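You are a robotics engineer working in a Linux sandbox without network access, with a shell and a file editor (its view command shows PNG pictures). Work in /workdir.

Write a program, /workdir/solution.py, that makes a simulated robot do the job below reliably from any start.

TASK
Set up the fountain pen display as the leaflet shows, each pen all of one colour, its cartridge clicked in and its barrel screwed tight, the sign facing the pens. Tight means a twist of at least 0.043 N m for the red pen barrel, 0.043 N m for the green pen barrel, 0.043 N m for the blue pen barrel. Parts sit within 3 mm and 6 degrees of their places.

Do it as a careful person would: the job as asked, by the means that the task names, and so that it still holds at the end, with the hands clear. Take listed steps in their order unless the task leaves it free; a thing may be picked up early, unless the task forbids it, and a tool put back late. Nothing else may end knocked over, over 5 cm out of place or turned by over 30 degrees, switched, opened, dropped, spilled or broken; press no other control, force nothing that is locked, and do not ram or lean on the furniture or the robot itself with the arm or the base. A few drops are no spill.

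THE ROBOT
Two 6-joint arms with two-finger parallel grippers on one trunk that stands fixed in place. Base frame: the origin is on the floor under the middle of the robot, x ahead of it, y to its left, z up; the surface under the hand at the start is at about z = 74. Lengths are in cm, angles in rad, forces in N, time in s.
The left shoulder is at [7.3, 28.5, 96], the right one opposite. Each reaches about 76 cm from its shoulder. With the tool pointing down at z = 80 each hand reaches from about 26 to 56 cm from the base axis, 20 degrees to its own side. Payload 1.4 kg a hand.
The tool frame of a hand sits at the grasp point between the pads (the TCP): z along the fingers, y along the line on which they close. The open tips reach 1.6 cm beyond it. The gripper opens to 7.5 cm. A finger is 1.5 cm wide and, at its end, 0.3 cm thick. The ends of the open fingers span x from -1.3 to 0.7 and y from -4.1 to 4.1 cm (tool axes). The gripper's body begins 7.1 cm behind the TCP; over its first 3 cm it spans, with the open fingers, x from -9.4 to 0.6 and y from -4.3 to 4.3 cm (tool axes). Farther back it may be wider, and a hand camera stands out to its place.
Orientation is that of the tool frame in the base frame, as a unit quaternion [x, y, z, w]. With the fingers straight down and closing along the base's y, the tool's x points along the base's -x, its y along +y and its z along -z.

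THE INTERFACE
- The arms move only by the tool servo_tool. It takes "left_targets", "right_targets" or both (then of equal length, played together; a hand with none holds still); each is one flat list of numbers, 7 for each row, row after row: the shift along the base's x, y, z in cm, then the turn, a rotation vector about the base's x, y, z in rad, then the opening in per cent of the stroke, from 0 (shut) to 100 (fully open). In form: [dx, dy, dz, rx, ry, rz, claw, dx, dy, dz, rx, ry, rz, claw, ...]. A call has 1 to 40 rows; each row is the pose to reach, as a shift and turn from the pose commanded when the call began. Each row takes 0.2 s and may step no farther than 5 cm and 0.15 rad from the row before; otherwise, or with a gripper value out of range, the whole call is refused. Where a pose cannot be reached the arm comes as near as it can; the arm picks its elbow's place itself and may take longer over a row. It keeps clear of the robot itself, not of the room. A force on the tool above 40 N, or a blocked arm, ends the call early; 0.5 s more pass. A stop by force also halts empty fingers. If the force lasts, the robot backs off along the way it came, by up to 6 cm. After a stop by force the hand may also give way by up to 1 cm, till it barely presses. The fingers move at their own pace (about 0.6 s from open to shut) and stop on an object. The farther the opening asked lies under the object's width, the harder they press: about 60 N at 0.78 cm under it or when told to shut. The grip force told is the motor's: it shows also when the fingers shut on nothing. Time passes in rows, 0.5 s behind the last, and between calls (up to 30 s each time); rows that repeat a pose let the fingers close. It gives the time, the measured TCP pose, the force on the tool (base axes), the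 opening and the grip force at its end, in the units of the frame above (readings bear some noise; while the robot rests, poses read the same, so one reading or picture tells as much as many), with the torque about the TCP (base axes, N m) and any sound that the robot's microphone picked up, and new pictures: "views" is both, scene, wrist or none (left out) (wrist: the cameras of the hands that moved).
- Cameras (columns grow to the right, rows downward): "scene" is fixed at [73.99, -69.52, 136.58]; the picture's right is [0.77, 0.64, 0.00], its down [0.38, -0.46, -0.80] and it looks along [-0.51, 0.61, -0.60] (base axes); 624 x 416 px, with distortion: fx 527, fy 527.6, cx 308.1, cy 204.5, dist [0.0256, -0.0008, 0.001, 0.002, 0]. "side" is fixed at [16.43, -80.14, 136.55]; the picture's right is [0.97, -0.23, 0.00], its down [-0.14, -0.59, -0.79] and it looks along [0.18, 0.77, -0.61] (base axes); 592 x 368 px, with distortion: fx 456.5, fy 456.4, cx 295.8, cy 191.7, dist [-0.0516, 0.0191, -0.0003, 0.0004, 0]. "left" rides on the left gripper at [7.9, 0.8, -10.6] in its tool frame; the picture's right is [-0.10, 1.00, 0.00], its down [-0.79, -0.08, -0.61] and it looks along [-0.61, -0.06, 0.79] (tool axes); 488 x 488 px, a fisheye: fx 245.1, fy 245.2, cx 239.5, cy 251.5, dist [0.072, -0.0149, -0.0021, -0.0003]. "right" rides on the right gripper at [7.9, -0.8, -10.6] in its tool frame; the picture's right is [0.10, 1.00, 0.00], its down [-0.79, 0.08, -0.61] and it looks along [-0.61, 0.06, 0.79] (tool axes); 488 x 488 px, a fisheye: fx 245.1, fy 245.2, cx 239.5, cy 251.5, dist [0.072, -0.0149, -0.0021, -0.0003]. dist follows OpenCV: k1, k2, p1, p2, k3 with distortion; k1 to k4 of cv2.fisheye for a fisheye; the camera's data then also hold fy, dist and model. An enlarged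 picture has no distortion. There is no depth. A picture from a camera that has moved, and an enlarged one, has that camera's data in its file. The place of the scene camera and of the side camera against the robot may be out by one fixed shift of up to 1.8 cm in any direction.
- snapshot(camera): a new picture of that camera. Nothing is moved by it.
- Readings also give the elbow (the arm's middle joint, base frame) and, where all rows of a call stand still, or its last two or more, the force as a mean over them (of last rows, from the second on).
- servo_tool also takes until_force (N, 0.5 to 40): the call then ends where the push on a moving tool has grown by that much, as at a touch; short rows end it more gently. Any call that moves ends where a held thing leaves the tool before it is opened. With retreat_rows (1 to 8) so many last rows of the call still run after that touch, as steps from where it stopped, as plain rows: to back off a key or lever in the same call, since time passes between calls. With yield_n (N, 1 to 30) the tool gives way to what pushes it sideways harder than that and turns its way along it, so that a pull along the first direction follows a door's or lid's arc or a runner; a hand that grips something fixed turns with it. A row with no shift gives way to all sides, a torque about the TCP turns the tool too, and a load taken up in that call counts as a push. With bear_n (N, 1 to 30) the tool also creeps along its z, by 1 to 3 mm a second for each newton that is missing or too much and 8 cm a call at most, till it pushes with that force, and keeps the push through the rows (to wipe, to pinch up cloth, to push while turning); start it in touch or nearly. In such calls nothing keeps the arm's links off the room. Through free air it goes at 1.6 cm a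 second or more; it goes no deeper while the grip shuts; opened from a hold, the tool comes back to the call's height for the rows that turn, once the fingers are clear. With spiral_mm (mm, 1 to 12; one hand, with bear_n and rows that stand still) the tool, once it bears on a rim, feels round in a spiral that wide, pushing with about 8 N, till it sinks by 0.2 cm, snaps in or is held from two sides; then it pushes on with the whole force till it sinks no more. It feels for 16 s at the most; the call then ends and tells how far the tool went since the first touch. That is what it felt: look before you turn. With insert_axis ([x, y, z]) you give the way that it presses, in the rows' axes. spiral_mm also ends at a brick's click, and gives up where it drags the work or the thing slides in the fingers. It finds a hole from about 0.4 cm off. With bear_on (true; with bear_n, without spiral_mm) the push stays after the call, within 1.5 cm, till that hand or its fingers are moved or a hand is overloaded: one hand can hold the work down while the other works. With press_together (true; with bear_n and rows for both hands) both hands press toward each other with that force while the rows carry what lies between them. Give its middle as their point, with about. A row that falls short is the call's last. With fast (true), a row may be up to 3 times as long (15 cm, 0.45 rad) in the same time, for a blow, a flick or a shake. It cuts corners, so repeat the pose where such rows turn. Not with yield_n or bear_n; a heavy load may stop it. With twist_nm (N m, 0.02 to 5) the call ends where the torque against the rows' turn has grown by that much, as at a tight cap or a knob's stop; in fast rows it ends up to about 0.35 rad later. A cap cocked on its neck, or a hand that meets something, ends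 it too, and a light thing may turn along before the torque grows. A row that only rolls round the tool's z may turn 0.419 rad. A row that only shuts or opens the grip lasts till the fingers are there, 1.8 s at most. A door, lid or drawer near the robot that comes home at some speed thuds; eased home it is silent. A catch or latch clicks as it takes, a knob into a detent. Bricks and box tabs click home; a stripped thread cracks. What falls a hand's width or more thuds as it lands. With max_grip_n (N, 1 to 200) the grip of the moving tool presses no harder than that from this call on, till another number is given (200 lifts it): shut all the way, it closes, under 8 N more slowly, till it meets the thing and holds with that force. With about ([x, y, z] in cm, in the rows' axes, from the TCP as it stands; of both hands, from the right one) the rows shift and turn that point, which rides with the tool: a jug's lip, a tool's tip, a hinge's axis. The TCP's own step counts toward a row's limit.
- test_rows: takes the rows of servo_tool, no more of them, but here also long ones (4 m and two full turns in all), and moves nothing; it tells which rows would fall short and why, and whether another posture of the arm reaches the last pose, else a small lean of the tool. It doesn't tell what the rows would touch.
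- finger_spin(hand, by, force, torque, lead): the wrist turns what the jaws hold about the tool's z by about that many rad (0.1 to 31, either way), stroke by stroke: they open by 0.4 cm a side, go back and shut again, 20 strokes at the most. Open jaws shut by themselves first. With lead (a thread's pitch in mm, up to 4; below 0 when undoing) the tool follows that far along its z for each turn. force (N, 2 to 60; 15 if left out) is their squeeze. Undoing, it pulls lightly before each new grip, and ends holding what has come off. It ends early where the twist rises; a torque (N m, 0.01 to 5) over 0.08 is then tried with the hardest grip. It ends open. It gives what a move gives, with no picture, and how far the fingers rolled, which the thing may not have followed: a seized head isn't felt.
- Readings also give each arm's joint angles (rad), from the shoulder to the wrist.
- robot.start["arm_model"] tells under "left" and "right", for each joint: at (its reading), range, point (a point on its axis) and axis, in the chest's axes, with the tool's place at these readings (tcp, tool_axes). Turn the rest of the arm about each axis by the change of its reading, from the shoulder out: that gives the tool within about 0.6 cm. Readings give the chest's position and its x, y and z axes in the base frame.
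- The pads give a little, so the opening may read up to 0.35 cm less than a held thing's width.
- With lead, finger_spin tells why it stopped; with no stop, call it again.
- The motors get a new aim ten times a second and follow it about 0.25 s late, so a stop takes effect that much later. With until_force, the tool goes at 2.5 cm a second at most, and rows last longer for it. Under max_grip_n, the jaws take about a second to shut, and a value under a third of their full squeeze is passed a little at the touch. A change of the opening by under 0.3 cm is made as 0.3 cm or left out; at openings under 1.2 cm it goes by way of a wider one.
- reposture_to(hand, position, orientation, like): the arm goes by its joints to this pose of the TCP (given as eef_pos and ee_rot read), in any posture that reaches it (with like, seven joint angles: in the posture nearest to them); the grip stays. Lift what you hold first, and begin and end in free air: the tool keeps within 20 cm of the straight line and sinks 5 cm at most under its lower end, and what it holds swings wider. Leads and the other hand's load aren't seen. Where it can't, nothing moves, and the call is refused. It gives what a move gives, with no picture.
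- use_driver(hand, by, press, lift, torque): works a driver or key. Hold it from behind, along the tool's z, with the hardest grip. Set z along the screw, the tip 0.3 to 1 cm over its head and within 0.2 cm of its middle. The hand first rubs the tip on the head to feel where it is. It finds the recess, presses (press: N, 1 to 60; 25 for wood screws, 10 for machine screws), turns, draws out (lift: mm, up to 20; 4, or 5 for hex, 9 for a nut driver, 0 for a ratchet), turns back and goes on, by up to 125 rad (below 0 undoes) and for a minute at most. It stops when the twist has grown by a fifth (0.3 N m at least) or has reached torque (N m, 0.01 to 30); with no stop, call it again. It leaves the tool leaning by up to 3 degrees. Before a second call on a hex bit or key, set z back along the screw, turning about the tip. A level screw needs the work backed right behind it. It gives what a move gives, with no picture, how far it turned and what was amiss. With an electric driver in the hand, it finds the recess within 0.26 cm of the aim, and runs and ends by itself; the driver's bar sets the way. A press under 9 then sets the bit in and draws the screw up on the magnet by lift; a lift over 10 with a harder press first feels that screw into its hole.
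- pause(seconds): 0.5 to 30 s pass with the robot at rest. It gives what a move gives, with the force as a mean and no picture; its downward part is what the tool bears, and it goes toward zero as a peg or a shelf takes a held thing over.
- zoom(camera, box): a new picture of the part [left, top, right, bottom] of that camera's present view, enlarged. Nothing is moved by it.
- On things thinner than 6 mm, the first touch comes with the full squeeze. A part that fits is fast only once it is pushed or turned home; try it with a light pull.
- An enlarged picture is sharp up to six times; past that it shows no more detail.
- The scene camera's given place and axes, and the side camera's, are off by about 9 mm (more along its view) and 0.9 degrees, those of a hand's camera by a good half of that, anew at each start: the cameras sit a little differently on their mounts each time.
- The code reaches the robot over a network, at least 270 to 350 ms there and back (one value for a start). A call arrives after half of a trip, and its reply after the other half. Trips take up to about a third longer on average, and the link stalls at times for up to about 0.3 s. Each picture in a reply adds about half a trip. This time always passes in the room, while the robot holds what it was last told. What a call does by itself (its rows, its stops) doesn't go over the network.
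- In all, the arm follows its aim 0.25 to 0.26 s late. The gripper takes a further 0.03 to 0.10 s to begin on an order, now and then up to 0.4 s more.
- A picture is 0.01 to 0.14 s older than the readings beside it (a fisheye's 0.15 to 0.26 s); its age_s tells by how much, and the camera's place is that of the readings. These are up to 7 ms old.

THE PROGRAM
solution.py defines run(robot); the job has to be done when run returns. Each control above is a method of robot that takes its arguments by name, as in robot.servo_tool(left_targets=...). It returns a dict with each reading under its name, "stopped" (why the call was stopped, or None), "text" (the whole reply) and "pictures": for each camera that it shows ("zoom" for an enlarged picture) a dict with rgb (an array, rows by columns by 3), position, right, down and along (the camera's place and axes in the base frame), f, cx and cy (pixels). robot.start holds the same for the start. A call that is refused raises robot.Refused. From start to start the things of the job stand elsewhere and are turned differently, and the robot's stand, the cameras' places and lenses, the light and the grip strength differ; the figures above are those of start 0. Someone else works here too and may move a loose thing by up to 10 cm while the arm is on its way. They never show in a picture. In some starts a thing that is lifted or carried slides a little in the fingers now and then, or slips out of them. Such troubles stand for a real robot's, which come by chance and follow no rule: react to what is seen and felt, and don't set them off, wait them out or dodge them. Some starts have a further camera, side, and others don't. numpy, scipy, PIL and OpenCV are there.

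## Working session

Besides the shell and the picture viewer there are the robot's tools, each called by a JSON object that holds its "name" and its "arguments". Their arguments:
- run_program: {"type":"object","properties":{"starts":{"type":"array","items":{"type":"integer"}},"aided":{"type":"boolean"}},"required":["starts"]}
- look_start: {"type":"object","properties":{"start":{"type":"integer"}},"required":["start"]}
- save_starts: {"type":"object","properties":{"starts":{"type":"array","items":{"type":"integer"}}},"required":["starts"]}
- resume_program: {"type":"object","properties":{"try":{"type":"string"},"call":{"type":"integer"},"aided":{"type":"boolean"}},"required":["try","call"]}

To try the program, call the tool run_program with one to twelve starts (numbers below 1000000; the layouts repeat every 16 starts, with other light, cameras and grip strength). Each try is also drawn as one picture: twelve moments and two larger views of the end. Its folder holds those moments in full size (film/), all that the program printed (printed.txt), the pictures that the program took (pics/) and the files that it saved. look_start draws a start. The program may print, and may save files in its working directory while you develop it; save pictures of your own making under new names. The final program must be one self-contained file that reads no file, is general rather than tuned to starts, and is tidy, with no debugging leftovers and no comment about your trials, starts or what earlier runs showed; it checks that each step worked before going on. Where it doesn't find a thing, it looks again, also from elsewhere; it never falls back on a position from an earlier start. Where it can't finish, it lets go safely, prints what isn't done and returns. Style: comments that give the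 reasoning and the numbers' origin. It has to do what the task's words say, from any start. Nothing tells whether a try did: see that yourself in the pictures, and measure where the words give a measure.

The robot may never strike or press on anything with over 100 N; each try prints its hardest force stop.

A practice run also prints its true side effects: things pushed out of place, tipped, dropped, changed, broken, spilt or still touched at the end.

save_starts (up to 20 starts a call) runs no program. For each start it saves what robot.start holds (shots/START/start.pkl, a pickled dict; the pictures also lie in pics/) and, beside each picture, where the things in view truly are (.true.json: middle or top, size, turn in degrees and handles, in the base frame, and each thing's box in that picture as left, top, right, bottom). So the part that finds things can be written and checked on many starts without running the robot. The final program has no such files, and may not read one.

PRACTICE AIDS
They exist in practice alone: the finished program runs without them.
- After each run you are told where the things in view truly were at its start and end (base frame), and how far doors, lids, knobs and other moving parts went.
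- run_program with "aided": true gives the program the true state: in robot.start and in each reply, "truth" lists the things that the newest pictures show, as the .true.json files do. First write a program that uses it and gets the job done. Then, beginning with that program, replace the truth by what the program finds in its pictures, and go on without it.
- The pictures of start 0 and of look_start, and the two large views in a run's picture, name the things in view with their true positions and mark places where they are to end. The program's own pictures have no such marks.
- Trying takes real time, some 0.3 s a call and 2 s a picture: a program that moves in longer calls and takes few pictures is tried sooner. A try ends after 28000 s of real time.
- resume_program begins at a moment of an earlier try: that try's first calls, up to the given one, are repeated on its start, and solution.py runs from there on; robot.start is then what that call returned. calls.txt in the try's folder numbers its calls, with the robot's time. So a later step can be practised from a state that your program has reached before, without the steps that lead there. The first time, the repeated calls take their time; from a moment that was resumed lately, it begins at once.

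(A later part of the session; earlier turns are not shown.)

{"name": "run_program", "arguments": {"starts": [112,113,114,115,116,118,119,120,124,125,126,127]}}

```text
start 112: the program ran to its end; ended at 1537 s after 738 calls; force stops 0; side effects: none; picture: runs/031_start112/film.png
truly, at the start (base frame, cm): wooden pen stand middle [44.3, -6.9, 76.0], turned 69.0 degrees; red nib unit middle [27.9, 26.2, 74.7], turned 131.0 degrees; green nib unit middle [21.9, -2.6, 74.7], turned -111.0 degrees; blue nib unit middle [50.8, 26.6, 74.7], turned -18.0 degrees; header sign middle [43.5, 25.0, 80.6], turned -101.0 degrees; square ink bottle middle [30.3, -7.1, 76.8], turned -156.0 degrees; red ink cartridge middle [29.9, -40.4, 76.9], turned -88.0 degrees; red pen barrel middle [35.7, -35.0, 80.2], turned -88.0 degrees; green ink cartridge middle [29.6, -30.0, 76.9], turned -88.0 degrees; green pen barrel middle [35.6, -29.8, 80.2], turned -88.0 degrees; blue ink cartridge middle [29.7, -35.2, 76.9], turned -88.0 degrees; blue pen barrel middle [35.9, -40.2, 80.2], turned -88.0 degrees; barrel holder middle [32.7, -35.1, 75.8], turned -88.0 degrees; nib holder middle [39.9, 25.7, 75.9], turned -101.0 degrees
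truly, at the end (base frame, cm): wooden pen stand middle [44.3, -6.9, 76.0], turned 69.0 degrees; red nib unit middle [42.8, -16.2, 77.8], turned -55.0 degrees; green nib unit middle [44.9, -10.8, 77.8], turned 5.0 degrees; blue nib unit middle [47.0, -5.4, 77.8], turned 5.0 degrees; header sign middle [39.8, -8.8, 80.6], turned 69.0 degrees; square ink bottle middle [48.5, 0.8, 79.6], turned 69.0 degrees; red ink cartridge middle [42.8, -16.2, 81.7], turned 66.0 degrees; red pen barrel middle [42.8, -16.2, 84.0], turned 20.0 degrees; green ink cartridge middle [44.9, -10.8, 81.7], turned 5.0 degrees; green pen barrel middle [44.9, -10.8, 84.0], turned 21.0 degrees; blue ink cartridge middle [47.0, -5.4, 81.7], turned -8.0 degrees; blue pen barrel middle [47.0, -5.4, 84.0], turned 20.0 degrees; barrel holder middle [32.8, -35.1, 75.8], turned -88.0 degrees; nib holder middle [39.9, 25.7, 75.9], turned -101.0 degrees
The display is set up.
calls 738 pics 350 t 1537 cpu 76

start 113: the program ran to its end; ended at 1800 s after 914 calls; force stops 0; side effects: none; picture: runs/031_start113/film.png
truly, at the start (base frame, cm): wooden pen stand middle [48.4, -2.3, 76.0], turned -171.0 degrees; red nib unit middle [51.0, 33.9, 74.7], turned -141.0 degrees; green nib unit middle [41.9, 18.3, 74.7], turned -32.0 degrees; blue nib unit middle [63.5, 15.2, 74.7], turned -118.0 degrees; header sign middle [55.9, 19.5, 80.6], turned -86.0 degrees; square ink bottle middle [64.3, -37.7, 76.8], turned -3.0 degrees; red ink cartridge middle [42.2, -32.0, 76.9], turned -119.0 degrees; red pen barrel middle [49.9, -30.4, 80.2], turned -119.0 degrees; green ink cartridge middle [47.2, -22.9, 76.9], turned -119.0 degrees; green pen barrel middle [52.4, -25.8,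 80.2], turned -119.0 degrees; blue ink cartridge middle [44.7, -27.5, 76.9], turned -119.0 degrees; blue pen barrel middle [47.4, -34.9, 80.2], turned -119.0 degrees; barrel holder middle [47.3, -28.9, 75.8], turned -119.0 degrees; nib holder middle [52.3, 19.3, 75.9], turned -86.0 degrees
truly, at the end (base frame, cm): wooden pen stand middle [48.4, -2.3, 76.0], turned -171.0 degrees; red nib unit middle [57.2, 1.1, 77.8], turned -115.0 degrees; green nib unit middle [51.4, 0.2, 77.8], turned -56.0 degrees; blue nib unit middle [45.7, -0.7, 77.8], turned -115.0 degrees; header sign middle [52.4, -5.3, 80.5], turned -171.0 degrees; square ink bottle middle [39.5, -2.5, 79.6], turned 9.0 degrees; red pen barrel middle [57.2, 1.1, 84.0], turned -58.0 degrees; green pen barrel middle [51.4, 0.2, 84.0], turned 18.0 degrees; blue ink cartridge middle [45.7, -0.7, 81.7], turned -55.0 degrees; blue pen barrel middle [45.7, -0.7, 84.0], turned 19.0 degrees; barrel holder middle [47.2, -28.9, 75.8], turned -119.0 degrees
Trouble: the green barrel rests on the cartridge.
Trouble: the green barrel rests on the cartridge.
Trouble: the left arm cannot reach along its way.
The display is set up.
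calls 914 pics 443 t 1799 cpu 96

start 114: the program ran to its end; ended at 1408 s after 700 calls; force stops 0; side effects: none; picture: runs/031_start114/film.png
truly, at the start (base frame, cm): wooden pen stand middle [58.4, 11.3, 76.0], turned 96.0 degrees; red nib unit middle [39.8, 36.9, 74.7], turned -75.0 degrees; green nib unit middle [55.5, 46.2, 74.7], turned 168.0 degrees; blue nib unit middle [41.8, 48.8, 74.7], turned 130.0 degrees; header sign middle [52.4, 40.4, 80.6], turned -85.0 degrees; square ink bottle middle [59.9, -16.3, 76.8], turned 174.0 degrees; red ink cartridge middle [41.8, -18.8, 76.9], turned -101.0 degrees; red pen barrel middle [48.6, -14.8, 80.2], turned -101.0 degrees; green ink cartridge middle [43.7, -8.6, 76.9], turned -101.0 degrees; green pen barrel middle [49.6, -9.7, 80.2], turned -101.0 degrees; blue ink cartridge middle [42.7, -13.7, 76.9], turned -101.0 degrees; blue pen barrel middle [47.7, -20.0, 80.2], turned -101.0 degrees; nib holder middle [48.7, 40.0, 75.9], turned -85.0 degrees; barrel holder middle [45.7, -14.3, 75.8], turned -101.0 degrees
truly, at the end (base frame, cm): wooden pen stand middle [58.4, 11.3, 76.0], turned 96.0 degrees; red nib unit middle [61.3, 2.3, 77.8], turned 151.0 degrees; green nib unit middle [55.4, 45.4, 74.7], turned -165.0 degrees; blue nib unit middle [60.1, 13.9, 77.8], turned -88.0 degrees; header sign middle [54.9, 7.6, 80.5], turned 96.0 degrees; square ink bottle middle [58.7, 20.2, 79.6], turned -84.0 degrees; red ink cartridge middle [61.3, 2.3, 81.7], turned -61.0 degrees; red pen barrel middle [61.3, 2.3, 84.0], turned -107.0 degrees; green ink cartridge middle [43.6, -8.6, 76.9], turned -101.0 degrees; green pen barrel middle [49.5, -9.7, 80.2], turned -101.0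 degrees; blue ink cartridge middle [60.1, 13.9, 81.7], turned -46.0 degrees; blue pen barrel middle [60.1, 13.9, 84.0], turned -70.0 degrees; nib holder middle [48.6, 40.2, 75.9], turned -85.0 degrees
Trouble: the red nib unit is not where it was.
Trouble: the left hand shut to 0.00 cm on the green nib unit.
Trouble: no hand can get at the green nib unit.
Trouble: no hand can get at the green nib unit.
Trouble: no hand can get at the green nib unit.
Trouble: no hand can get at the green nib unit.
Trouble: no hand can get at the green nib unit.
Trouble: the stand is not where it was.
Not done: green nib unit, green cartridge, green barrel.
calls 700 pics 319 t 1407 cpu 71

start 115: the program ran to its end; ended at 1725 s after 861 calls; force stops 0; side effects: none; picture: runs/031_start115/film.png
truly, at the start (base frame, cm): wooden pen stand middle [46.5, -5.0, 76.0], turned -90.0 degrees; red nib unit middle [54.2, 4.8, 74.7], turned 160.0 degrees; green nib unit middle [38.4, -9.4, 74.7], turned 2.0 degrees; blue nib unit middle [45.5, 20.1, 74.7], turned -29.0 degrees; header sign middle [37.8, 25.3, 80.6], turned -61.0 degrees; square ink bottle middle [31.3, -22.6, 76.8], turned -129.0 degrees; red ink cartridge middle [46.7, -39.9, 76.9], turned -109.0 degrees; red pen barrel middle [54.0, -36.9, 80.2], turned -109.0 degrees; green ink cartridge middle [50.1, -30.1, 76.9], turned -109.0 degrees; green pen barrel middle [55.7, -32.0, 80.2], turned -109.0 degrees; blue ink cartridge middle [48.4, -35.0, 76.9], turned -109.0 degrees; blue pen barrel middle [52.3, -41.8, 80.2], turned -109.0 degrees; nib holder middle [34.6, 23.5, 75.9], turned -61.0 degrees; barrel holder middle [51.2, -36.0, 75.8], turned -109.0 degrees
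truly, at the end (base frame, cm): wooden pen stand middle [46.5, -5.0, 76.0], turned -90.0 degrees; red nib unit middle [44.5, 4.2, 77.8], turned -34.0 degrees; green nib unit middle [44.5, -1.6, 77.8], turned -35.0 degrees; blue nib unit middle [44.5, -7.4, 77.8], turned 26.0 degrees; header sign middle [50.1, -1.6, 80.5], turned -90.0 degrees; square ink bottle middle [45.3, -13.9, 79.6], turned 180.0 degrees; red ink cartridge middle [44.5, 4.2, 81.7], turned -49.0 degrees; red pen barrel middle [44.5, 4.2, 84.0], turned 11.0 degrees; green ink cartridge middle [44.5, -1.6, 81.7], turned -66.0 degrees; green pen barrel middle [44.5, -1.6, 84.0], turned -34.0 degrees; blue ink cartridge middle [44.5, -7.4, 81.7], turned -64.0 degrees; blue pen barrel middle [44.5, -7.4, 84.0], turned 14.0 degrees; nib holder middle [34.6, 23.5, 75.9], turned -60.0 degrees; barrel holder middle [51.1, -35.9, 75.8], turned -109.0 degrees
The display is set up.
calls 861 pics 411 t 1725 cpu 89

start 116: the program ran to its end; ended at 1728 s after 848 calls; force stops 0; side effects: none; picture: runs/031_start116/film.png
truly, at the start (base frame, cm): wooden pen stand middle [53.5, -2.1, 76.0], turned 103.0 degrees; red nib unit middle [46.0, 15.9, 74.7], turned 162.0 degrees; green nib unit middle [40.2, -1.4, 74.7], turned 71.0 degrees; blue nib unit middle [59.0, 22.6, 74.7], turned 149.0 degrees; header sign middle [45.4, 27.5, 80.6], turned -93.0 degrees; square ink bottle middle [59.1, -20.0, 76.8], turned -41.0 degrees; red ink cartridge middle [41.4, -31.2, 76.9], turned -97.0 degrees; red pen barrel middle [48.0, -26.8, 80.2], turned -97.0 degrees; green ink cartridge middle [42.7, -20.9, 76.9], turned -97.0 degrees; green pen barrel middle [48.7, -21.6, 80.2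], turned -97.0 degrees; blue ink cartridge middle [42.1, -26.0, 76.9], turned -97.0 degrees; blue pen barrel middle [47.4, -32.0, 80.2], turned -97.0 degrees; nib holder middle [41.7, 27.7, 75.9], turned -93.0 degrees; barrel holder middle [45.0, -26.4, 75.8], turned -97.0 degrees
truly, at the end (base frame, cm): wooden pen stand middle [53.5, -2.1, 76.0], turned 103.0 degrees; red nib unit middle [57.5, -10.6, 77.8], turned -141.0 degrees; green nib unit middle [56.2, -5.0, 77.8], turned -81.0 degrees; blue nib unit middle [54.9, 0.7, 77.8], turned 158.0 degrees; header sign middle [51.0, -6.2, 80.5], turned 103.0 degrees; square ink bottle middle [52.6, 6.8, 79.6], turned -77.0 degrees; red pen barrel middle [57.5, -10.6, 84.0], turned 8.0 degrees; green ink cartridge middle [56.2, -5.0, 81.7], turned 8.0 degrees; green pen barrel middle [56.2, -5.0, 84.0], turned -8.0 degrees; blue ink cartridge middle [54.9, 0.7, 81.7], turned -8.0 degrees; blue pen barrel middle [54.9, 0.7, 84.0], turned -67.0 degrees; nib holder middle [41.7, 27.7, 75.9], turned -93.0 degrees; barrel holder middle [45.0, -26.4, 75.8], turned -97.0 degrees
Trouble: the green cartridge does not sit right.
Trouble: the sign does not sit right.
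Trouble: cannot find the sign.
Trouble: cannot find the sign.
Trouble: the left hand shut to 0.00 cm on the sign.
The display is set up.
calls 848 pics 387 t 1728 cpu 79

start 118: the program ran to its end; ended at 1898 s after 948 calls; force stops 0; side effects: none; picture: runs/031_start118/film.png
truly, at the start (base frame, cm): wooden pen stand middle [54.3, -4.4, 76.0], turned 101.0 degrees; red nib unit middle [44.1, 15.7, 74.7], turned -155.0 degrees; green nib unit middle [48.0, 33.8, 74.7], turned 88.0 degrees; blue nib unit middle [54.3, 20.1, 74.7], turned -165.0 degrees; header sign middle [65.0, 21.9, 80.6], turned -72.0 degrees; square ink bottle middle [40.3, -17.0, 76.8], turned -165.0 degrees; red ink cartridge middle [43.1, -37.9, 76.9], turned -100.0 degrees; red pen barrel middle [49.8, -33.7, 80.2], turned -100.0 degrees; green ink cartridge middle [44.8, -27.6, 76.9], turned -100.0 degrees; green pen barrel middle [50.7, -28.6, 80.2], turned -100.0 degrees; blue ink cartridge middle [43.9, -32.7, 76.9], turned -100.0 degrees; blue pen barrel middle [49.0, -38.9, 80.2], turned -100.0 degrees; barrel holder middle [46.9, -33.2, 75.8], turned -100.0 degrees; nib holder middle [61.5, 20.8, 75.9], turned -72.0 degrees
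truly, at the end (base frame, cm): wooden pen stand middle [54.3, -4.4, 76.0], turned 101.0 degrees; red nib unit middle [58.0, -13.0, 77.8], turned 37.0 degrees; green nib unit middle [56.9, -7.4, 77.8], turned 37.0 degrees; blue nib unit middle [55.7, -1.7, 77.8], turned -84.0 degrees; header sign middle [51.6, -8.5, 80.5], turned 101.0 degrees; square ink bottle middle [53.6, 4.5, 79.6], turned -169.0 degrees; red pen barrel middle [58.0, -13.0, 84.0], turned 10.0 degrees; green ink cartridge middle [56.9, -7.4, 81.7], turned 9.0 degrees; green pen barrel middle [56.9, -7.4, 84.0], turned 7.0 degrees; blue pen barrel middle [55.7, -1.7, 84.0], turned -69.0 degrees; barrel holder middle [46.8, -33.2, 75.8], turned -100.0 degrees
Trouble: the left arm cannot reach along its way.
Trouble: the blue cartridge does not go into its place.
Trouble: the red barrel does not sit right.
The display is set up.
calls 948 pics 446 t 1898 cpu 95

start 119: the program ran to its end; ended at 1928 s after 956 calls; force stops 0; side effects: none; picture: runs/031_start119/film.png
truly, at the start (base frame, cm): wooden pen stand middle [56.1, 2.4, 76.0], turned -171.0 degrees; red nib unit middle [49.5, 30.7, 74.7], turned 94.0 degrees; green nib unit middle [49.7, -8.9, 74.7], turned -176.0 degrees; blue nib unit middle [54.2, 31.9, 74.7], turned 140.0 degrees; header sign middle [65.3, 24.0, 80.6], turned -83.0 degrees; square ink bottle middle [42.6, -19.7, 76.8], turned -27.0 degrees; red ink cartridge middle [49.0, -38.5, 76.9], turned -90.0 degrees; red pen barrel middle [55.0, -33.2, 80.2], turned -90.0 degrees; green ink cartridge middle [49.0, -28.1, 76.9], turned -90.0 degrees; green pen barrel middle [55.0, -28.0, 80.2], turned -90.0 degrees; blue ink cartridge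 middle [49.0, -33.3, 76.9], turned -90.0 degrees; blue pen barrel middle [55.0, -38.4, 80.2], turned -90.0 degrees; barrel holder middle [52.0, -33.2, 75.8], turned -90.0 degrees
truly, at the end (base frame, cm): wooden pen stand middle [56.1, 2.4, 76.0], turned -171.0 degrees; red nib unit middle [64.9, 5.8, 77.8], turned 4.0 degrees; green nib unit middle [59.2, 4.9, 77.8], turned -54.0 degrees; blue nib unit middle [53.5, 4.0, 77.8], turned 124.0 degrees; header sign middle [65.3, 24.0, 80.6], turned -83.0 degrees; square ink bottle middle [47.3, 2.3, 79.6], turned -81.0 degrees; red pen barrel middle [64.9, 5.8, 84.0], turned -43.0 degrees; green pen barrel middle [59.2, 4.9, 84.0], turned -11.0 degrees; blue pen barrel middle [53.5, 4.0, 84.0], turned -15.0 degrees; barrel holder middle [52.0, -33.2, 75.8], turned -90.0 degrees
Trouble: the right hand shut to 0.00 cm on the red cartridge.
Trouble: the green barrel rests on the cartridge.
Trouble: the blue barrel rests on the cartridge.
Trouble: no hand can get at the sign.
Trouble: no hand can get at the sign.
Trouble: no hand can get at the sign.
Trouble: no hand can get at the sign.
Trouble: the bottle is not where it was.
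Trouble: the right arm did not get there: stopped in row 13 (right hand): the held thing left the tool; the commanded pose is now the measured one.
Not done: sign.
calls 956 pics 434 t 1927 cpu 96

start 120: the program ran to its end; ended at 1748 s after 898 calls; force stops 0; side effects: none; picture: runs/031_start120/film.png
truly, at the start (base frame, cm): wooden pen stand middle [55.7, -0.2, 76.0], turned -96.0 degrees; red nib unit middle [63.5, 25.5, 74.7], turned 3.0 degrees; green nib unit middle [35.8, 14.6, 74.7], turned 95.0 degrees; blue nib unit middle [44.3, 11.7, 74.7], turned 93.0 degrees; header sign middle [50.5, 32.4, 80.6], turned -61.0 degrees; square ink bottle middle [42.8, -0.5, 76.8], turned 24.0 degrees; red ink cartridge middle [35.3, -28.3, 76.9], turned -106.0 degrees; red pen barrel middle [42.5, -25.0, 80.2], turned -106.0 degrees; green ink cartridge middle [38.2, -18.3, 76.9], turned -106.0 degrees; green pen barrel middle [44.0, -20.0, 80.2], turned -106.0 degrees; blue ink cartridge middle [36.7, -23.3, 76.9], turned -106.0 degrees; blue pen barrel middle [41.0, -30.0, 80.2], turned -106.0 degrees; barrel holder middle [39.6, -24.2, 75.8], turned -106.0 degrees; nib holder middle [47.3, 30.6, 75.9], turned -61.0 degrees
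truly, at the end (base frame, cm): wooden pen stand middle [55.7, -0.2, 76.0], turned -96.0 degrees; red nib unit middle [54.6, 9.2, 77.8], turned -160.0 degrees; green nib unit middle [54.0, 3.4, 77.8], turned 80.0 degrees; blue nib unit middle [53.5, -2.4, 77.8], turned -100.0 degrees; header sign middle [59.4, 2.9, 80.5], turned -96.0 degrees; square ink bottle middle [53.7, -8.8, 79.6], turned 85.0 degrees; red ink cartridge middle [54.6, 9.2, 81.7], turned 2.0 degrees; red pen barrel middle [54.6, 9.2, 84.0], turned -9.0 degrees; green ink cartridge middle [54.0, 3.4, 81.7], turned -86.0 degrees; green pen barrel middle [54.0, 3.4, 84.0], turned 5.0 degrees; blue ink cartridge middle [53.5, -2.4, 81.7], turned -10.0 degrees; blue pen barrel middle [53.5, -2.4, 84.0], turned 8.0 degrees; barrel holder middle [39.7, -24.1, 75.8], turned -107.0 degrees; nib holder middle [47.3, 30.6, 75.9], turned -61.0 degrees
Trouble: the green nib unit is not where it was.
Trouble: the red barrel rests on the cartridge.
The display is set up.
calls 898 pics 435 t 1748 cpu 89

start 124: the program ran to its end; ended at 2092 s after 1041 calls; force stops 0; side effects: none; picture: runs/031_start124/film.png
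truly, at the start (base frame, cm): wooden pen stand middle [47.3, -7.5, 76.0], turned -83.0 degrees; red nib unit middle [64.7, -4.9, 74.7], turned -121.0 degrees; green nib unit middle [52.9, 17.9, 74.7], turned -3.0 degrees; blue nib unit middle [51.8, 35.3, 74.7], turned 30.0 degrees; header sign middle [48.0, 16.4, 80.6], turned -106.0 degrees; square ink bottle middle [59.0, -13.8, 76.8], turned -165.0 degrees; red ink cartridge middle [56.3, -40.8, 76.9], turned -79.0 degrees; red pen barrel middle [61.2, -34.6, 80.2], turned -79.0 degrees; green ink cartridge middle [54.3, -30.6, 76.9], turned -79.0 degrees; green pen barrel middle [60.2, -29.5, 80.2], turned -79.0 degrees; blue ink cartridge middle [55.3, -35.7, 76.9], turned -79.0 degrees; blue pen barrel middle [62.2, -39.7, 80.2], turned -79.0 degrees; nib holder middle [44.4, 17.4, 75.9], turned -106.0 degrees; barrel holder middle [58.3, -35.1, 75.8], turned -79.0 degrees
truly, at the end (base frame, cm): wooden pen stand middle [47.3, -7.5, 76.0], turned -83.0 degrees; red nib unit middle [44.1, 1.3, 77.8], turned -23.0 degrees; green nib unit middle [44.8, -4.4, 77.8], turned -27.0 degrees; blue nib unit middle [45.6, -10.1, 77.8], turned -147.0 degrees; header sign middle [50.4, -3.6, 80.5], turned -83.0 degrees; square ink bottle middle [47.2, -16.4, 79.6], turned -83.0 degrees; red pen barrel middle [44.1, 1.3, 84.3], turned -53.0 degrees; green pen barrel middle [44.8, -4.4, 84.0], turned 1.0 degrees; blue pen barrel middle [45.6, -10.1, 84.0], turned -27.0 degrees; nib holder middle [44.4, 17.4, 75.9], turned -105.0 degrees
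Trouble: seen from near, the green nib unit needs another grip.
Trouble: the green nib unit is not where it was.
Trouble: the left hand shut to 0.00 cm on the green nib unit.
Trouble: the red barrel is not between the fingers.
Trouble: the red barrel is not where it was.
Trouble: the red barrel is not where it was.
Trouble: the red barrel is not where it was.
Trouble: cannot find the red barrel.
Trouble: cannot find the red barrel.
Trouble: cannot find the red barrel.
Not done: red barrel.
calls 1041 pics 553 t 2092 cpu 171

start 125: the program ran to its end; ended at 1768 s after 907 calls; force stops 0; side effects: none; picture: runs/031_start125/film.png
truly, at the start (base frame, cm): wooden pen stand middle [57.6, -3.5, 76.0], turned 93.0 degrees; red nib unit middle [45.4, 29.7, 74.7], turned -173.0 degrees; green nib unit middle [59.8, 13.3, 74.7], turned -65.0 degrees; blue nib unit middle [31.7, 27.1, 74.7], turned 165.0 degrees; header sign middle [44.9, 22.3, 80.6], turned -69.0 degrees; square ink bottle middle [40.7, -8.6, 76.8], turned 96.0 degrees; red ink cartridge middle [49.8, -35.3, 76.9], turned -55.0 degrees; red pen barrel middle [51.7, -27.6, 80.2], turned -55.0 degrees; green ink cartridge middle [43.8, -26.8, 76.9], turned -55.0 degrees; green pen barrel middle [48.7, -23.4, 80.2], turned -55.0 degrees; blue ink cartridge middle [46.8, -31.1, 76.9], turned -55.0 degrees; blue pen barrel middle [54.7, -31.9, 80.2], turned -55.0 degrees; nib holder middle [41.4, 21.0, 75.9], turned -69.0 degrees; barrel holder middle [49.2, -29.3, 75.8], turned -55.0 degrees
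truly, at the end (base frame, cm): wooden pen stand middle [57.6, -3.5, 76.0], turned 93.0 degrees; red nib unit middle [60.0, -12.6, 77.8], turned -90.0 degrees; green nib unit middle [59.8, -6.8, 77.8], turned -152.0 degrees; blue nib unit middle [59.5, -1.0, 77.8], turned -91.0 degrees; header sign middle [54.4, -7.0, 80.6], turned 93.0 degrees; square ink bottle middle [58.5, 5.4, 79.6], turned 93.0 degrees; red pen barrel middle [60.0, -12.6, 84.0], turned 15.0 degrees; green pen barrel middle [59.8, -6.8, 84.0], turned 14.0 degrees; blue pen barrel middle [59.5, -1.0, 84.0], turned -62.0 degrees; barrel holder middle [49.2, -29.3, 75.8], turned -55.0 degrees; nib holder middle [41.8, 21.0, 75.9], turned -68.0 degrees
Trouble: the left hand shut to 0.00 cm on the red nib unit.
The display is set up.
calls 907 pics 423 t 1768 cpu 101

start 126: the program ran to its end; ended at 1664 s after 847 calls; force stops 0; side effects: none; picture: runs/031_start126/film.png
truly, at the start (base frame, cm): wooden pen stand middle [38.3, -12.2, 76.0], turned 78.0 degrees; red nib unit middle [41.8, 21.0, 74.7], turned -169.0 degrees; green nib unit middle [62.1, 30.9, 74.7], turned -138.0 degrees; blue nib unit middle [64.6, 25.8, 74.7], turned 24.0 degrees; header sign middle [57.6, 20.6, 80.6], turned -112.0 degrees; square ink bottle middle [63.4, -27.0, 76.8], turned 41.0 degrees; red ink cartridge middle [47.7, -45.1, 76.9], turned -99.0 degrees; red pen barrel middle [54.4, -40.9, 80.2], turned -99.0 degrees; green ink cartridge middle [49.4, -34.8, 76.9], turned -99.0 degrees; green pen barrel middle [55.3, -35.8, 80.2], turned -99.0 degrees; blue ink cartridge middle [48.5, -40.0, 76.9], turned -99.0 degrees; blue pen barrel middle [53.6, -46.1, 80.2],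 turned -99.0 degrees; barrel holder middle [51.5, -40.4, 75.8], turned -99.0 degrees; nib holder middle [54.2, 22.0, 75.9], turned -112.0 degrees
truly, at the end (base frame, cm): wooden pen stand middle [38.3, -12.2, 76.0], turned 78.0 degrees; red nib unit middle [38.4, -21.6, 77.8], turned -165.0 degrees; green nib unit middle [39.6, -15.9, 77.8], turned -45.0 degrees; blue nib unit middle [40.8, -10.2, 77.8], turned 133.0 degrees; header sign middle [34.1, -14.8, 80.5], turned 78.0 degrees; square ink bottle middle [41.3, -3.8, 79.6], turned -11.0 degrees; red ink cartridge middle [38.4, -21.6, 81.7], turned -75.0 degrees; red pen barrel middle [38.4, -21.6, 84.0], turned -14.0 degrees; green ink cartridge middle [39.6, -15.9, 81.7], turned -77.0 degrees; green pen barrel middle [39.6, -15.9, 84.0], turned 0.0 degrees; blue ink cartridge middle [40.8, -10.2, 81.7], turned -64.0 degrees; blue pen barrel middle [40.8, -10.2, 84.0], turned 15.0 degrees; barrel holder middle [51.4, -40.4, 75.8], turned -99.0 degrees
Trouble: the left hand shut to 0.00 cm on the blue nib unit.
Trouble: no hand can get at the blue nib unit.
Trouble: the green nib unit is not where it was.
The display is set up.
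calls 847 pics 414 t 1664 cpu 93

start 127: the program ran to its end; ended at 1676 s after 857 calls; force stops 0; side effects: none; picture: runs/031_start127/film.png
truly, at the start (base frame, cm): wooden pen stand middle [42.6, -8.6, 76.0], turned 173.0 degrees; red nib unit middle [39.8, 32.5, 74.7], turned -63.0 degrees; green nib unit middle [42.4, 6.0, 74.7], turned 134.0 degrees; blue nib unit middle [36.1, 32.4, 74.7], turned -50.0 degrees; header sign middle [54.4, 20.9, 80.6], turned -87.0 degrees; square ink bottle middle [31.2, -38.1, 76.8], turned 146.0 degrees; red ink cartridge middle [48.4, -33.4, 76.9], turned -104.0 degrees; red pen barrel middle [55.4, -29.8, 80.2], turned -104.0 degrees; green ink cartridge middle [50.8, -23.3, 76.9], turned -104.0 degrees; green pen barrel middle [56.7, -24.8, 80.2], turned -104.0 degrees; blue ink cartridge middle [49.6, -28.4, 76.9], turned -104.0 degrees; blue pen barrel middle [54.2, -34.9, 80.2], turned -104.0 degrees; barrel holder middle [52.5, -29.1, 75.8], turned -104.0 degrees; nib holder middle [50.7, 20.7, 75.9], turned -87.0 degrees
truly, at the end (base frame, cm): wooden pen stand middle [42.6, -8.6, 76.0], turned 173.0 degrees; red nib unit middle [52.0, -7.7, 77.8], turned -131.0 degrees; green nib unit middle [46.2, -7.0, 77.8], turned -131.0 degrees; blue nib unit middle [40.5, -6.3, 77.8], turned -71.0 degrees; header sign middle [45.6, -12.6, 80.5], turned 173.0 degrees; square ink bottle middle [34.0, -6.3, 79.6], turned -7.0 degrees; red pen barrel middle [52.0, -7.7, 84.0], turned -44.0 degrees; green pen barrel middle [46.2, -7.0, 84.0], turned -59.0 degrees; blue pen barrel middle [40.5, -6.3, 84.0], turned 33.0 degrees; barrel holder middle [52.5, -29.1, 75.8], turned -104.0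 degrees
Trouble: the blue nib unit is not where it was.
Trouble: the green barrel rests on the cartridge.
Trouble: the stand is not where it was.
The display is set up.
calls 857 pics 411 t 1676 cpu 94
```

```bash
cd /workdir && cat dev/F dev/L dev/V; cat dev/cp.py; grep -n "TROUBLE\|CHECKPOINT\|!!\|OFF BAD" runs/031_start114/log.txt | head -40
```

```text
#!/bin/bash
# dev/F RUN from to : log lines by number
sed -n "$2,$3p" $(ls -d /workdir/runs/$1* | tail -1)/log.txt | grep -v '  = \|sees \(stand\|nib holder\|barrel holder\) [01]\.[89]' | sed 's/  */ /g;s/\[ /[/g;s/ \]/]/g;s/\. / /g;s/\.\]/]/g;s/ su [0-9.]* d / d /;s/ q \[.*//' | cut -c1-140
#!/bin/bash
# dev/L [run] [from-pattern]: the log of a run, short
d=$(ls -d /workdir/runs/${1:-}* | tail -1); echo $d
if [ -n "$2" ]; then sed -n "/$2/,\$p" $d/log.txt; else cat $d/log.txt; fi | grep -v '  = \|^  File\|^    .*[~^]\{3\}\|^    try: return' | sed 's/  */ /g;s/\[ /[/g;s/ \]/]/g;s/\. / /g;s/\.\]/]/g' | cut -c1-170
#!/bin/bash
# dev/V RUN cols scale n1 n2 ... : overlays by call number
d=$(ls -d /workdir/runs/$1* | tail -1); c=$2; s=$3; shift 3; fs=""
for n in "$@"; do fs="$fs $(ls $d/ov/$(printf %04d $n)_*)"; done
python /workdir/dev/mont.py /workdir/dev/a.png $c x$s $fs
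# load a checkpoint offline: exec this, then job=cp(path)
import types,sys,pickle,glob,os,time,json
_s=types.ModuleType('sol'); sys.modules['sol']=_s; _s.__dict__['__name__']='sol'
for f in sorted(glob.glob('/workdir/src/[0-8]*.py')): exec(compile(open(f).read(),f,'exec'),_s.__dict__)
exec(open('/workdir/dev/draw.py').read(),_s.__dict__)
globals().update({k:v for k,v in _s.__dict__.items() if not k.startswith('__')})
np.set_printoptions(precision=2,suppress=True,linewidth=170)
def cp(path): return pickle.load(open(path,'rb'))[0]
def loadpic(f):
    p={k:(np.array(v) if isinstance(v,list) else v) for k,v in json.load(open(f[:-4]+'.json')).items()}
    p['rgb']=cv2.imread(f)[...,::-1].copy(); return p
def fits(run):
    out=[]
    with open(run+'/fits.pkl','rb') as f:
        while True:
            try: out.append(pickle.load(f))
            except EOFError: return out
def pics(run):
    """tag -> file, by order"""
    tags=sorted(os.path.basename(f)[:-4] for f in glob.glob(run+'/ov/*.jpg')); fs=sorted(glob.glob(run+'/pics/*.png'),key=lambda f:int(os.path.basename(f).split('_')[0]))
    return dict(zip(tags,fs[len(fs)-len(tags):]))
97:  43   84  CHECKPOINT 0 43
110:  47   94   TROUBLE the red nib unit is not where it was
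312: 133  242  CHECKPOINT 1 133
326: 142  270   TROUBLE the left hand shut to 0.00 cm on the green nib unit
348: 154  288   TROUBLE no hand can get at the green nib unit
350: 154  288  CHECKPOINT 1 154
560: 246  464  CHECKPOINT 2 246
564: 246  464   TROUBLE no hand can get at the green nib unit
584: 255  486   TROUBLE no hand can get at the green nib unit
588: 258  493  CHECKPOINT 2 258
693: 301  558  CHECKPOINT 3 301
697: 301  558   TROUBLE no hand can get at the green nib unit
716: 309  574   TROUBLE no hand can get at the green nib unit
720: 312  581  CHECKPOINT 3 312
786: 341  627      !! servo_tool None heard: snap
805: 347  634  CHECKPOINT 4 347
807: 347  634  CHECKPOINT 4 347
882: 380  685      !! servo_tool None heard: snap
900: 386  692  CHECKPOINT 5 386
902: 386  692  CHECKPOINT 5 386
1089: 492  961     !! servo_tool stopped in row 14 (left hand): the torque grew by the amount asked; the commanded pose is now the measured one 
1095: 496  971     !! servo_tool stopped in row 6 (left hand): the torque grew by the amount asked; the commanded pose is now the measured one 
1116: 502  978  CHECKPOINT 6 502
1118: 502  978  CHECKPOINT 6 502
1300: 586 1213     !! servo_tool stopped in row 19 (left hand): the torque grew by the amount asked; the commanded pose is now the measured one 
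1306: 590 1226     !! servo_tool stopped in row 8 (left hand): the torque grew by the amount asked; the commanded pose is now the measured one 
1328: 596 1232  CHECKPOINT 7 596
1330: 596 1232  CHECKPOINT 7 596
1413: 639 1310   TROUBLE the stand is not where it was
1515: 692 1395  CHECKPOINT 8 692
```

```bash
cd /workdir && cat src/70_plan.py
```

```text
# ----------------------------------------------------------------------------------------------
# Planning: which poses are free, and how to get from one to another.
# ----------------------------------------------------------------------------------------------

TABLE_TOP = [(HERE, (5, -90, 60), (110, 90, TABLE))]
# The robot's deck, post and shoulders, as large as its own guard takes them to be.
TRUNK = [(HERE, (-20, -45, 77), (16.8, 45, 87)), (HERE, (-6, -5, 87), (5, 5, 150)),
         (HERE, (0, 23, 87), (13, 37, 100)), (HERE, (0, -37, 87), (13, -23, 100))]
UPPER_ARM = len(LIMBS[1])
ALL_LIMBS = sum(map(len, LIMBS.values()))


def ball_gaps(a, a_radii, b, b_radii):
    """The least gap between two sets of balls, or between stacks of such sets."""
    a, b = (np.asarray(p - (40, 0, 90), np.float32) for p in (a, b))
    square = (a * a).sum(-1)[..., :, None] + (b * b).sum(-1)[..., None, :] - 2 * a @ np.swapaxes(b, -1, -2)
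    return (np.sqrt(np.maximum(square, 0)) - np.float32(a_radii[:, None] + b_radii)).min(axis=(-1, -2))


def load_balls(thing, T):
    """Balls that fill a thing held at T in the tool frame."""
    balls = np.vstack([fill(low, high, max(1.3, np.subtract(high, low).min() / 2.1)) for _, low, high in thing.boxes])
    return np.c_[apply(T, balls[:, :3]), balls[:, 3]]


class Planner:
    def __init__(self, world):
        self.world, self.random, self.unexplored = world, np.random.default_rng(0), []
        self.tried = []  # (arm, tool pose): after a trouble, other poses are preferred to these

    def obstacles(self, ignore=(), table=TABLE_TOP):
        things = self.world.known([*ignore, *(arm.held for arm in self.world.arms)])
        return Boxes(table + TRUNK + self.unexplored + [box for thing in things for box in thing.placed_boxes()])

    def load(self, arm):
        return None if arm.held is None else load_balls(arm.held, arm.held.node.value)

    def clearance(self, arm, angles, gap, boxes, load=None, alone=False):
        """How far the arm stays from the boxes, from itself and from the other arm, for each posture."""
        centres, radii = arm.balls(angles, gap, load)
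        room = (boxes.distance(centres[:, :-UPPER_ARM]) - radii[:-UPPER_ARM]).min(axis=1)
        # The camera and what the hand holds can swing against the arm's own long links.
        own = ball_gaps(centres[:, :-ALL_LIMBS - 7], radii[:-ALL_LIMBS - 7], centres[:, -UPPER_ARM - 2:], radii[-UPPER_ARM - 2:])
        own = np.minimum(own, ball_gaps(centres[:, -ALL_LIMBS - 5:-ALL_LIMBS - 4], radii[-ALL_LIMBS - 5:-ALL_LIMBS - 4],
                                        centres[:, -ALL_LIMBS + 2:], radii[-ALL_LIMBS + 2:]))
        room = np.minimum(room, own + 1.0)
        if not alone:
            other = self.world.other(arm)
            room = np.minimum(room, ball_gaps(centres, radii, *other.balls(other.angles(), other.gap, self.load(other))))
        return room

    def rate(self, arm, poses, gap, lift, touched, spare=0.02):
        """A cost for working at each tool pose, coming down on it from `lift` above; infinite where
        the joints have not `spare` rad left. The hand may come close to the table and to `touched`."""
        stations = [arm.solve(shift(z=height) @ poses) for height in np.linspace(0, lift, 2 + int(lift / 3))]
        room = np.minimum(stations[0][1], np.min([room for _, room in stations[1:]], axis=0) + 0.02)
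        cost, ok = np.full(len(poses), np.inf), room > spare
        if ok.any():
            centres, radii = arm.balls(stations[0][0][ok], gap)
            close = Boxes(TABLE_TOP + [box for thing in touched[1:] for box in thing.placed_boxes()])
            ok[ok] = (close.distance(centres) - radii).min(axis=1) > 0
        if ok.any():
            boxes = self.obstacles(touched, [])
            clear = np.min([self.clearance(arm, angles[ok], gap, boxes, None, True) for angles, _ in stations], axis=0)
            # The last bit of room is dear, since a part never lies in the hand quite as planned.
            cost[ok] = np.where(clear > 0, np.interp(room[ok], (-0.05, 0.08, 0.2), (9, 1, 0))
                                + np.interp(clear, (0, 0.3, 0.6, 1), (4.5, 1, 0.3, 0)), np.inf)
        return cost + self.staleness(arm, poses)

    def staleness(self, arm, poses):
        """A cost for tool poses that are like one that has been tried."""
        return sum(1.2 * np.exp(-np.square((poses - T)[:, :3] / (0.5, 0.5, 0.5, 4)).sum(axis=(1, 2)))
                   for used, T in self.tried if used is arm)

    def rate_picks(self, arm, part, grips, opening):
        touched = [part] + ([] if part.parent is None else [part.parent])
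        poses = np.array([self.open_pose(part, grip, opening) for grip in grips])
        # A hand that cannot see the part on its way down may miss it by a centimetre.
        blind = self.obstacles([part], []).hide((shift(z=3) @ poses @ arm.mount.value)[:, :3, 3], part.middle(), -0.1)
        return self.rate(arm, poses, opening, 5, touched) + 3 * blind

    def picks(self, arm, part):
        """The best way to pick a part up in each kind of grip, as (cost, grip, opening to come with), best first."""
        grips, found = part.pick_grips(), {}
        # Where a wall is near, the fingers come with less to spare, at the risk of brushing the part.
        for (spare, risk), span in itertools.product(((1.5, 0), (0.9, 0.6), (0.5, 1.6)), {grip.span for grip in grips}):
            some = [grip for grip in grips if grip.span == span and found.get(grip.kind, (np.inf,))[0] > grip.cost + risk + 0.3]
            if some:
                for grip, cost in zip(some, self.rate_picks(arm, part, some, span + spare)):
                    if cost + grip.cost + risk < found.get(grip.kind, (np.inf,))[0]:
                        found[grip.kind] = (cost + grip.cost + risk, grip, span + spare)
        return sorted(found.values(), key=lambda pick: pick[0])

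    @staticmethod
    def open_pose(part, grip, opening):
        """The tool's pose for a grip while the fingers are still open: one may rest on the table."""
        T, floor = part.grip_frame() @ grip.entry, top_of(part.parent if part.lies() else None)
        return shift(z=max(0, floor + 0.05 + lowest_tip(T, opening, -EZ))) @ T

    def bases(self, part):
        """The part, and what it stands on and in once it is in place."""
        inside = [self.world.cartridges[part.colour]] if isinstance(part, Barrel) else []
        return [part, part.base, self.world.stand] + inside

    def placings(self, arm, part):
        """For each kind of grip with which the arm can set a part in place, the cost of that."""
        best = {}
        for width in {grip.width for grip in part.grips}:
            grips = [grip for grip in part.grips if grip.width == width]
            poses = part.seats()[0] @ np.array([grip.T for grip in grips])
            for grip, cost in zip(grips, self.rate(arm, poses, width + 1, part.clear + 2.5, self.bases(part))):
                if cost + grip.cost < best.get(grip.kind, np.inf):
                    best[grip.kind] = cost + grip.cost
        return best

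    def best_seat(self, arm, part):
        """Which of its like seats the held part can best be set in, or None."""
        poses = part.seats() @ inv(part.node.value)
        cost = self.rate(arm, poses, arm.gap + 1, part.clear + 2.5, self.bases(part), -0.015)
        cost += 0.3 * np.square(arm.solve(poses)[0][:, 4:] * (2, 1)).sum(axis=1)
        return int(cost.argmin()) if np.isfinite(cost.min()) else None

    def arc(self, barrel, axis):
        """The widest arc through which a hand can turn a barrel about an upright axis, or None:
        (arm, grip, heading to start from, heading to end at)."""
        arcs = []
        for arm, grip in itertools.product(self.world.arms, barrel.turning_grips):
            away = apply(inv(axis), arm.chain.base[:3, 3])
            headings = math.atan2(-away[1], -away[0]) + np.arange(-150, 151, 5) * DEG
            costs = self.rate(arm, axis @ spin(2, headings) @ grip.T, grip.width + 1.4, 5, self.bases(barrel))
            for first, count in itertools.product(range(len(costs)), range(4, 31)):
                some = costs[first:first + count + 1]
                if len(some) > count:
                    arcs.append((30 / count + some.max() + 0.5 * grip.cost, arm, grip, headings[first + count], headings[first]))
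        cost, *best = min(arcs, key=lambda arc: arc[0])
        return best if np.isfinite(cost) else None

    def meetings(self, held, gap, part, wanted):
        """The grips of the `wanted` kinds, with their costs, by which a part held at `held` in one
        hand can be taken by the other."""
        own, found = hand_balls(gap + 0.8), []
        for grip in part.grips + part.passing_grips:
            beside = held @ grip.T
            # The robot's own guard keeps hands apart that point nearly the same way.
            if grip.kind in wanted and (beside[2, 2] < math.cos(80 * DEG) or norm(beside[:3, 3]) > 8):
                balls = hand_balls(grip.width + 1.2)
                way = np.array([beside @ shift(z=-back) for back in (0, 2, 5)])
                clear = ball_gaps(apply(way, balls[:, :3]), balls[:, 3], own[:, :3], own[:, 3]).min()
                if clear > 0.2:
                    found.append((wanted[grip.kind] + 2 * max(1.2 - clear, 0) + max(beside[2, 2] + 0.1, 0), grip))
        return sorted(found, key=lambda meeting: meeting[0])

    def fetching(self, part):
        """The best way to pick a part up so that it can be set in place: by this hand, by the other
        one, or after a change of grip. (arm, part, grip, opening), or None."""
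        plans, placings = [], {arm: self.placings(arm, part) for arm in self.world.arms}
        for arm in self.world.arms:
            picks = self.picks(arm, part)
            plans += [(cost + placings[arm][grip.kind] - grip.cost / 2, arm, part, grip, opening)
                      for cost, grip, opening in picks if grip.kind in placings[arm]]
            for cost, grip, opening in picks:
                best = min([plan[0] for plan in plans], default=np.inf)
                if cost + 2 > best:
                    break
                if grip.makeshift or part.passing_grips:
                    plans.append((cost + (5 if grip.makeshift else 14), arm, part, grip, opening))
                meetings = [] if grip.makeshift else self.meetings(inv(grip.T), grip.width, part, placings[self.world.other(arm)])
                if meetings and cost + 2 + meetings[0][0] < best:
                    # So large a part leaves the hands few places to meet, and a slide in the fingers may spoil those.
                    count = len(list(itertools.islice(self.handovers(arm, part, inv(grip.T), grip.width, meetings), 60))
                                ) if isinstance(part, Sign) else 60
                    if count:
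                        plans.append((cost + 2 + meetings[0][0] + (60 - count) / 20, arm, part, grip, opening))
        return min(plans, key=lambda plan: plan[0])[1:] if plans else None

    def free_place(self, arm, part):
        """A tool pose at which the held part rests on bare table, as nearly as the hand lets it."""
        x, y, yaw, roll, lean = grid(np.arange(32, 57, 6), arm.chain.base[1, 3] + np.arange(-32, 17, 6),
                                     *[np.arange(8) * math.pi / 4] * 2, np.array([0, 15, 30, 50, 90]) * DEG)
        poses = spin(2, yaw) @ spin(1, -lean) @ pose(part.resting(0, 0, 0)[:3, :3]) @ spin(2, roll)
        corners = apply(poses, np.vstack([box_corners(low, high) for _, low, high in part.boxes]))
        poses[:, :3, 3] = np.c_[x, y, np.full(len(x), TABLE)] - np.c_[corners.mean(axis=1)[:, :2], corners[..., 2].min(axis=1)]
        tools = poses @ inv(part.node.value)
        around = self.obstacles(table=[]).distance(np.c_[x, y, np.full(len(x), TABLE + 1)])
        cost = (3 * np.abs(lean - part.rest) + np.maximum(8 - around, 0) + 2 * np.maximum(9 - self.world.inland(x, y), 0)
                + 0.02 * np.abs(y - arm.chain.base[1, 3]) + 0.08 * np.abs(x - 40))
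        for some in np.array_split(np.argsort(cost), 24):
            total = cost[some] + self.rate(arm, tools[some], arm.gap + 1.4, 4, [part])
            if np.isfinite(total.min()):
                return tools[some[total.argmin()]]
        raise Trouble(f"no place to put the {part.name} down")

    def handovers(self, giver, part, held, gap, meetings):
        """Where the hands can meet: yields the giver's angles and the taker's grip, best first."""
        if not meetings:
            return
        taker, meetings, load = self.world.other(giver), meetings[:60], load_balls(part, held)
        beside = np.array([held @ grip.T for _, grip in meetings])
        x, y, z, heading, tilt, roll = grid((31, 38, 44, 50), (-10, 0, 10), (82, 88, 94, 100), np.arange(-90, 91, 22.5) * DEG,
                                            np.arange(-15, 91, 15) * DEG, np.arange(-90, 91, 30) * DEG)
        poses = placed(aimed(heading + np.arctan2(y - giver.chain.base[1, 3], x - 6), tilt) @ spin(2, roll), np.c_[x, y, z])
        angles, room = giver.solve(poses)
        poses, angles, room = (v[room > 0.12] for v in (poses, angles, room))
        boxes, options = self.obstacles([part]), []
        # Should the part fall, it is to fall only a little way, and on bare table.
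        below = self.obstacles([part], []).distance(poses[:, :3, 3] * (1, 1, 0) + (0, 0, TABLE + 1))
        given = (np.maximum(0.3 - room, 0) * 4 + 0.05 * (poses[:, 2, 3] - 82) + 0.08 * np.maximum(6 - below, 0)
                 + 0.15 * np.maximum(7 - self.world.inland(*poses[:, :2, 3].T), 0) + self.staleness(giver, poses))
        for k, (cost, _) in enumerate(meetings):
            room = np.minimum(taker.solve(poses @ beside[k])[1], taker.solve(poses @ beside[k] @ shift(z=-6))[1])
            total = np.where(room > 0.1, cost + given + np.maximum(0.3 - room, 0) * 4, np.inf)
            options += [(total[n], n, k) for n in np.argsort(total)[:150] if np.isfinite(total[n])]
        options.sort()
        for first in range(0, len(options), 60):
            _, n, k = (np.array(v) for v in zip(*options[first:first + 60]))
            back = giver.solve(poses[n] @ shift(z=-4))[0]
            ok = np.minimum(self.clearance(giver, angles[n], gap + 1.5, boxes, load, True),
                            self.clearance(giver, back, gap + 1.5, boxes, None, True)) > 1.5
            mine, my_radii = giver.balls(angles[n], gap, load)
            for distance in (0, 6):
                q = taker.solve(poses[n] @ beside[k] @ shift(z=-distance))[0]
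                theirs, radii = taker.balls(q, 3.0)
                ok &= self.clearance(taker, q, 3.0, boxes, None, True) > 1.5
                # The robot's guard goes by the joints' readings, which are some centimetres out.
                ok &= (Boxes(TRUNK).distance(taker.balls(taker.readings(q, 2), 3.0)[0][:, :-UPPER_ARM])
                       - radii[:-UPPER_ARM]).min(axis=1) > 3
                ok &= ball_gaps(mine[:, -ALL_LIMBS:], radii[-ALL_LIMBS:], theirs, radii) > 2.5
                ok &= ball_gaps(theirs[:, -ALL_LIMBS:], radii[-ALL_LIMBS:], mine, my_radii) > 2.5
            for a, b in zip(n[ok], k[ok]):
                yield angles[a], meetings[b][1]

    def route(self, arm, goal):
        """Postures between which the joints can sweep freely, ending at the goal."""
        boxes, load, start = self.obstacles(), self.load(arm), arm.angles()
        gap = max(arm.gap, arm.opening)
        ends = self.clearance(arm, np.array([start, goal]), gap, boxes, load)
        tips = arm.chain.fk(np.array([start, goal]))
        stops = [start, goal]
        for T, way in itertools.product(tips, ((0, 0, 4), (0, 0, 9))):
            for back in (0, 4, 9):
                angles, room = arm.solve(shift(*way) @ T @ shift(z=-back))
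                stops += [angles] if room > 0 else []
        for margin, extra in ((2.0, 25), (1.2, 90), (0.5, 200)):
            spots = self.random.uniform((24, -45, 86), (52, 45, 106), (8 * extra, 3))
            angles, room = arm.solve(placed(aimed(*self.random.uniform((-2.6, -0.2), (2.6, 0.9), (8 * extra, 2)).T), spots))
            nodes = np.vstack([stops, angles[room > 0.05][:extra]])
            nodes = np.vstack([nodes[:2], nodes[2:][self.clearance(arm, nodes[2:], gap, boxes, load) > margin]])

            def free(a, b):
                path = np.linspace(a, b, 3 + int(np.abs(b - a) @ (50, 40, 35, 25, 20, 10) / 1.6))
                # Close to its ends a route need be no freer than they are.
                away = np.linalg.norm(arm.chain.fk(path)[:, None, :3, 3] - tips[:, :3, 3], axis=2)
                need = np.minimum(margin, (ends - 0.1 + 0.15 * away).min(axis=1))
                return bool(np.all(self.clearance(arm, path, gap, boxes, load) >= need))

            length = np.abs(nodes[:, None] - nodes) @ (3, 2, 2, 1, 1, 0.6) + 0.3
            checked = set()
            for _ in range(4 * extra):
                before = dijkstra(length, indices=1, return_predecessors=True)[1]
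                if before[0] < 0:
                    break
                way = [0]
                while way[-1] != 1:
                    way.append(before[way[-1]])
                for a, b in zip(way, way[1:]):
                    if (a, b) not in checked and not free(nodes[a], nodes[b]):
                        length[a, b] = length[b, a] = np.inf
                        break
                    checked.add((a, b))
                else:
                    return nodes[way]
        raise Trouble(f"no free way for the {arm.name} arm")

    def viewpoint(self, arm, point, ignore=(), distance=22, unlike=(), lowest=0, steep=False, bent=False):
        """Angles from which the hand's camera sees a point, or None.

        The view should be near, steep, and from another side than the directions in `unlike`.
        With `bent` the elbow is well bent, so that the joints' errors are easy to tell apart.
        """
        heading, tilt, far, slant = grid(np.arange(-170, 171, 20) * DEG, np.arange(-15, 61, 15) * DEG,
                                         distance * np.array([1, 1.3, 1.7, 2.2]), (-0.35, 0.05))
        R = aimed(heading, tilt)
        # The point is to lie ahead of the fingertips in the picture, where no part of the hand is.
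        ray = unit(np.c_[slant, np.zeros(len(slant)), np.ones(len(slant))])
        poses = placed(R, point - np.einsum("nij,nj->ni", R[:, :3, :3], arm.mount.value[:3, 3] + far[:, None] * ray))
        angles, room = arm.solve(poses)
        sight = np.einsum("nij,nj->ni", R[:, :3, :3], ray)
        cost = far / distance + slant + 3 * np.maximum(0.3 - room, 0) + 0.12 * np.abs(angles - arm.angles()).sum(axis=1)
        cost += 6 * (sight[:, 2] + 1) if steep else 2 * np.maximum(sight[:, 2] + 0.8, 0)
        cost += 20 * bent * np.maximum(0.95 - angles[:, 2] - arm.chain.bend, 0)
        for direction in unlike:
            cost += 6 * np.maximum(sight @ direction - 0.7, 0)
        boxes = self.obstacles()
        hiding = Boxes(TRUNK + [box for thing in self.world.known(ignore) for box in thing.placed_boxes()])
        order = [k for k in np.argsort(cost) if room[k] > 0.03 and poses[k, 2, 3] > lowest and sight[k, 2] < -0.35][:120]
        if order:
            for k, clear in zip(order, self.clearance(arm, angles[order], arm.gap, boxes, self.load(arm))):
                if clear > 2 and not hiding.hide(point[None], point - far[k] * sight[k], 0.2)[0]:
                    return angles[k]
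        return None
```

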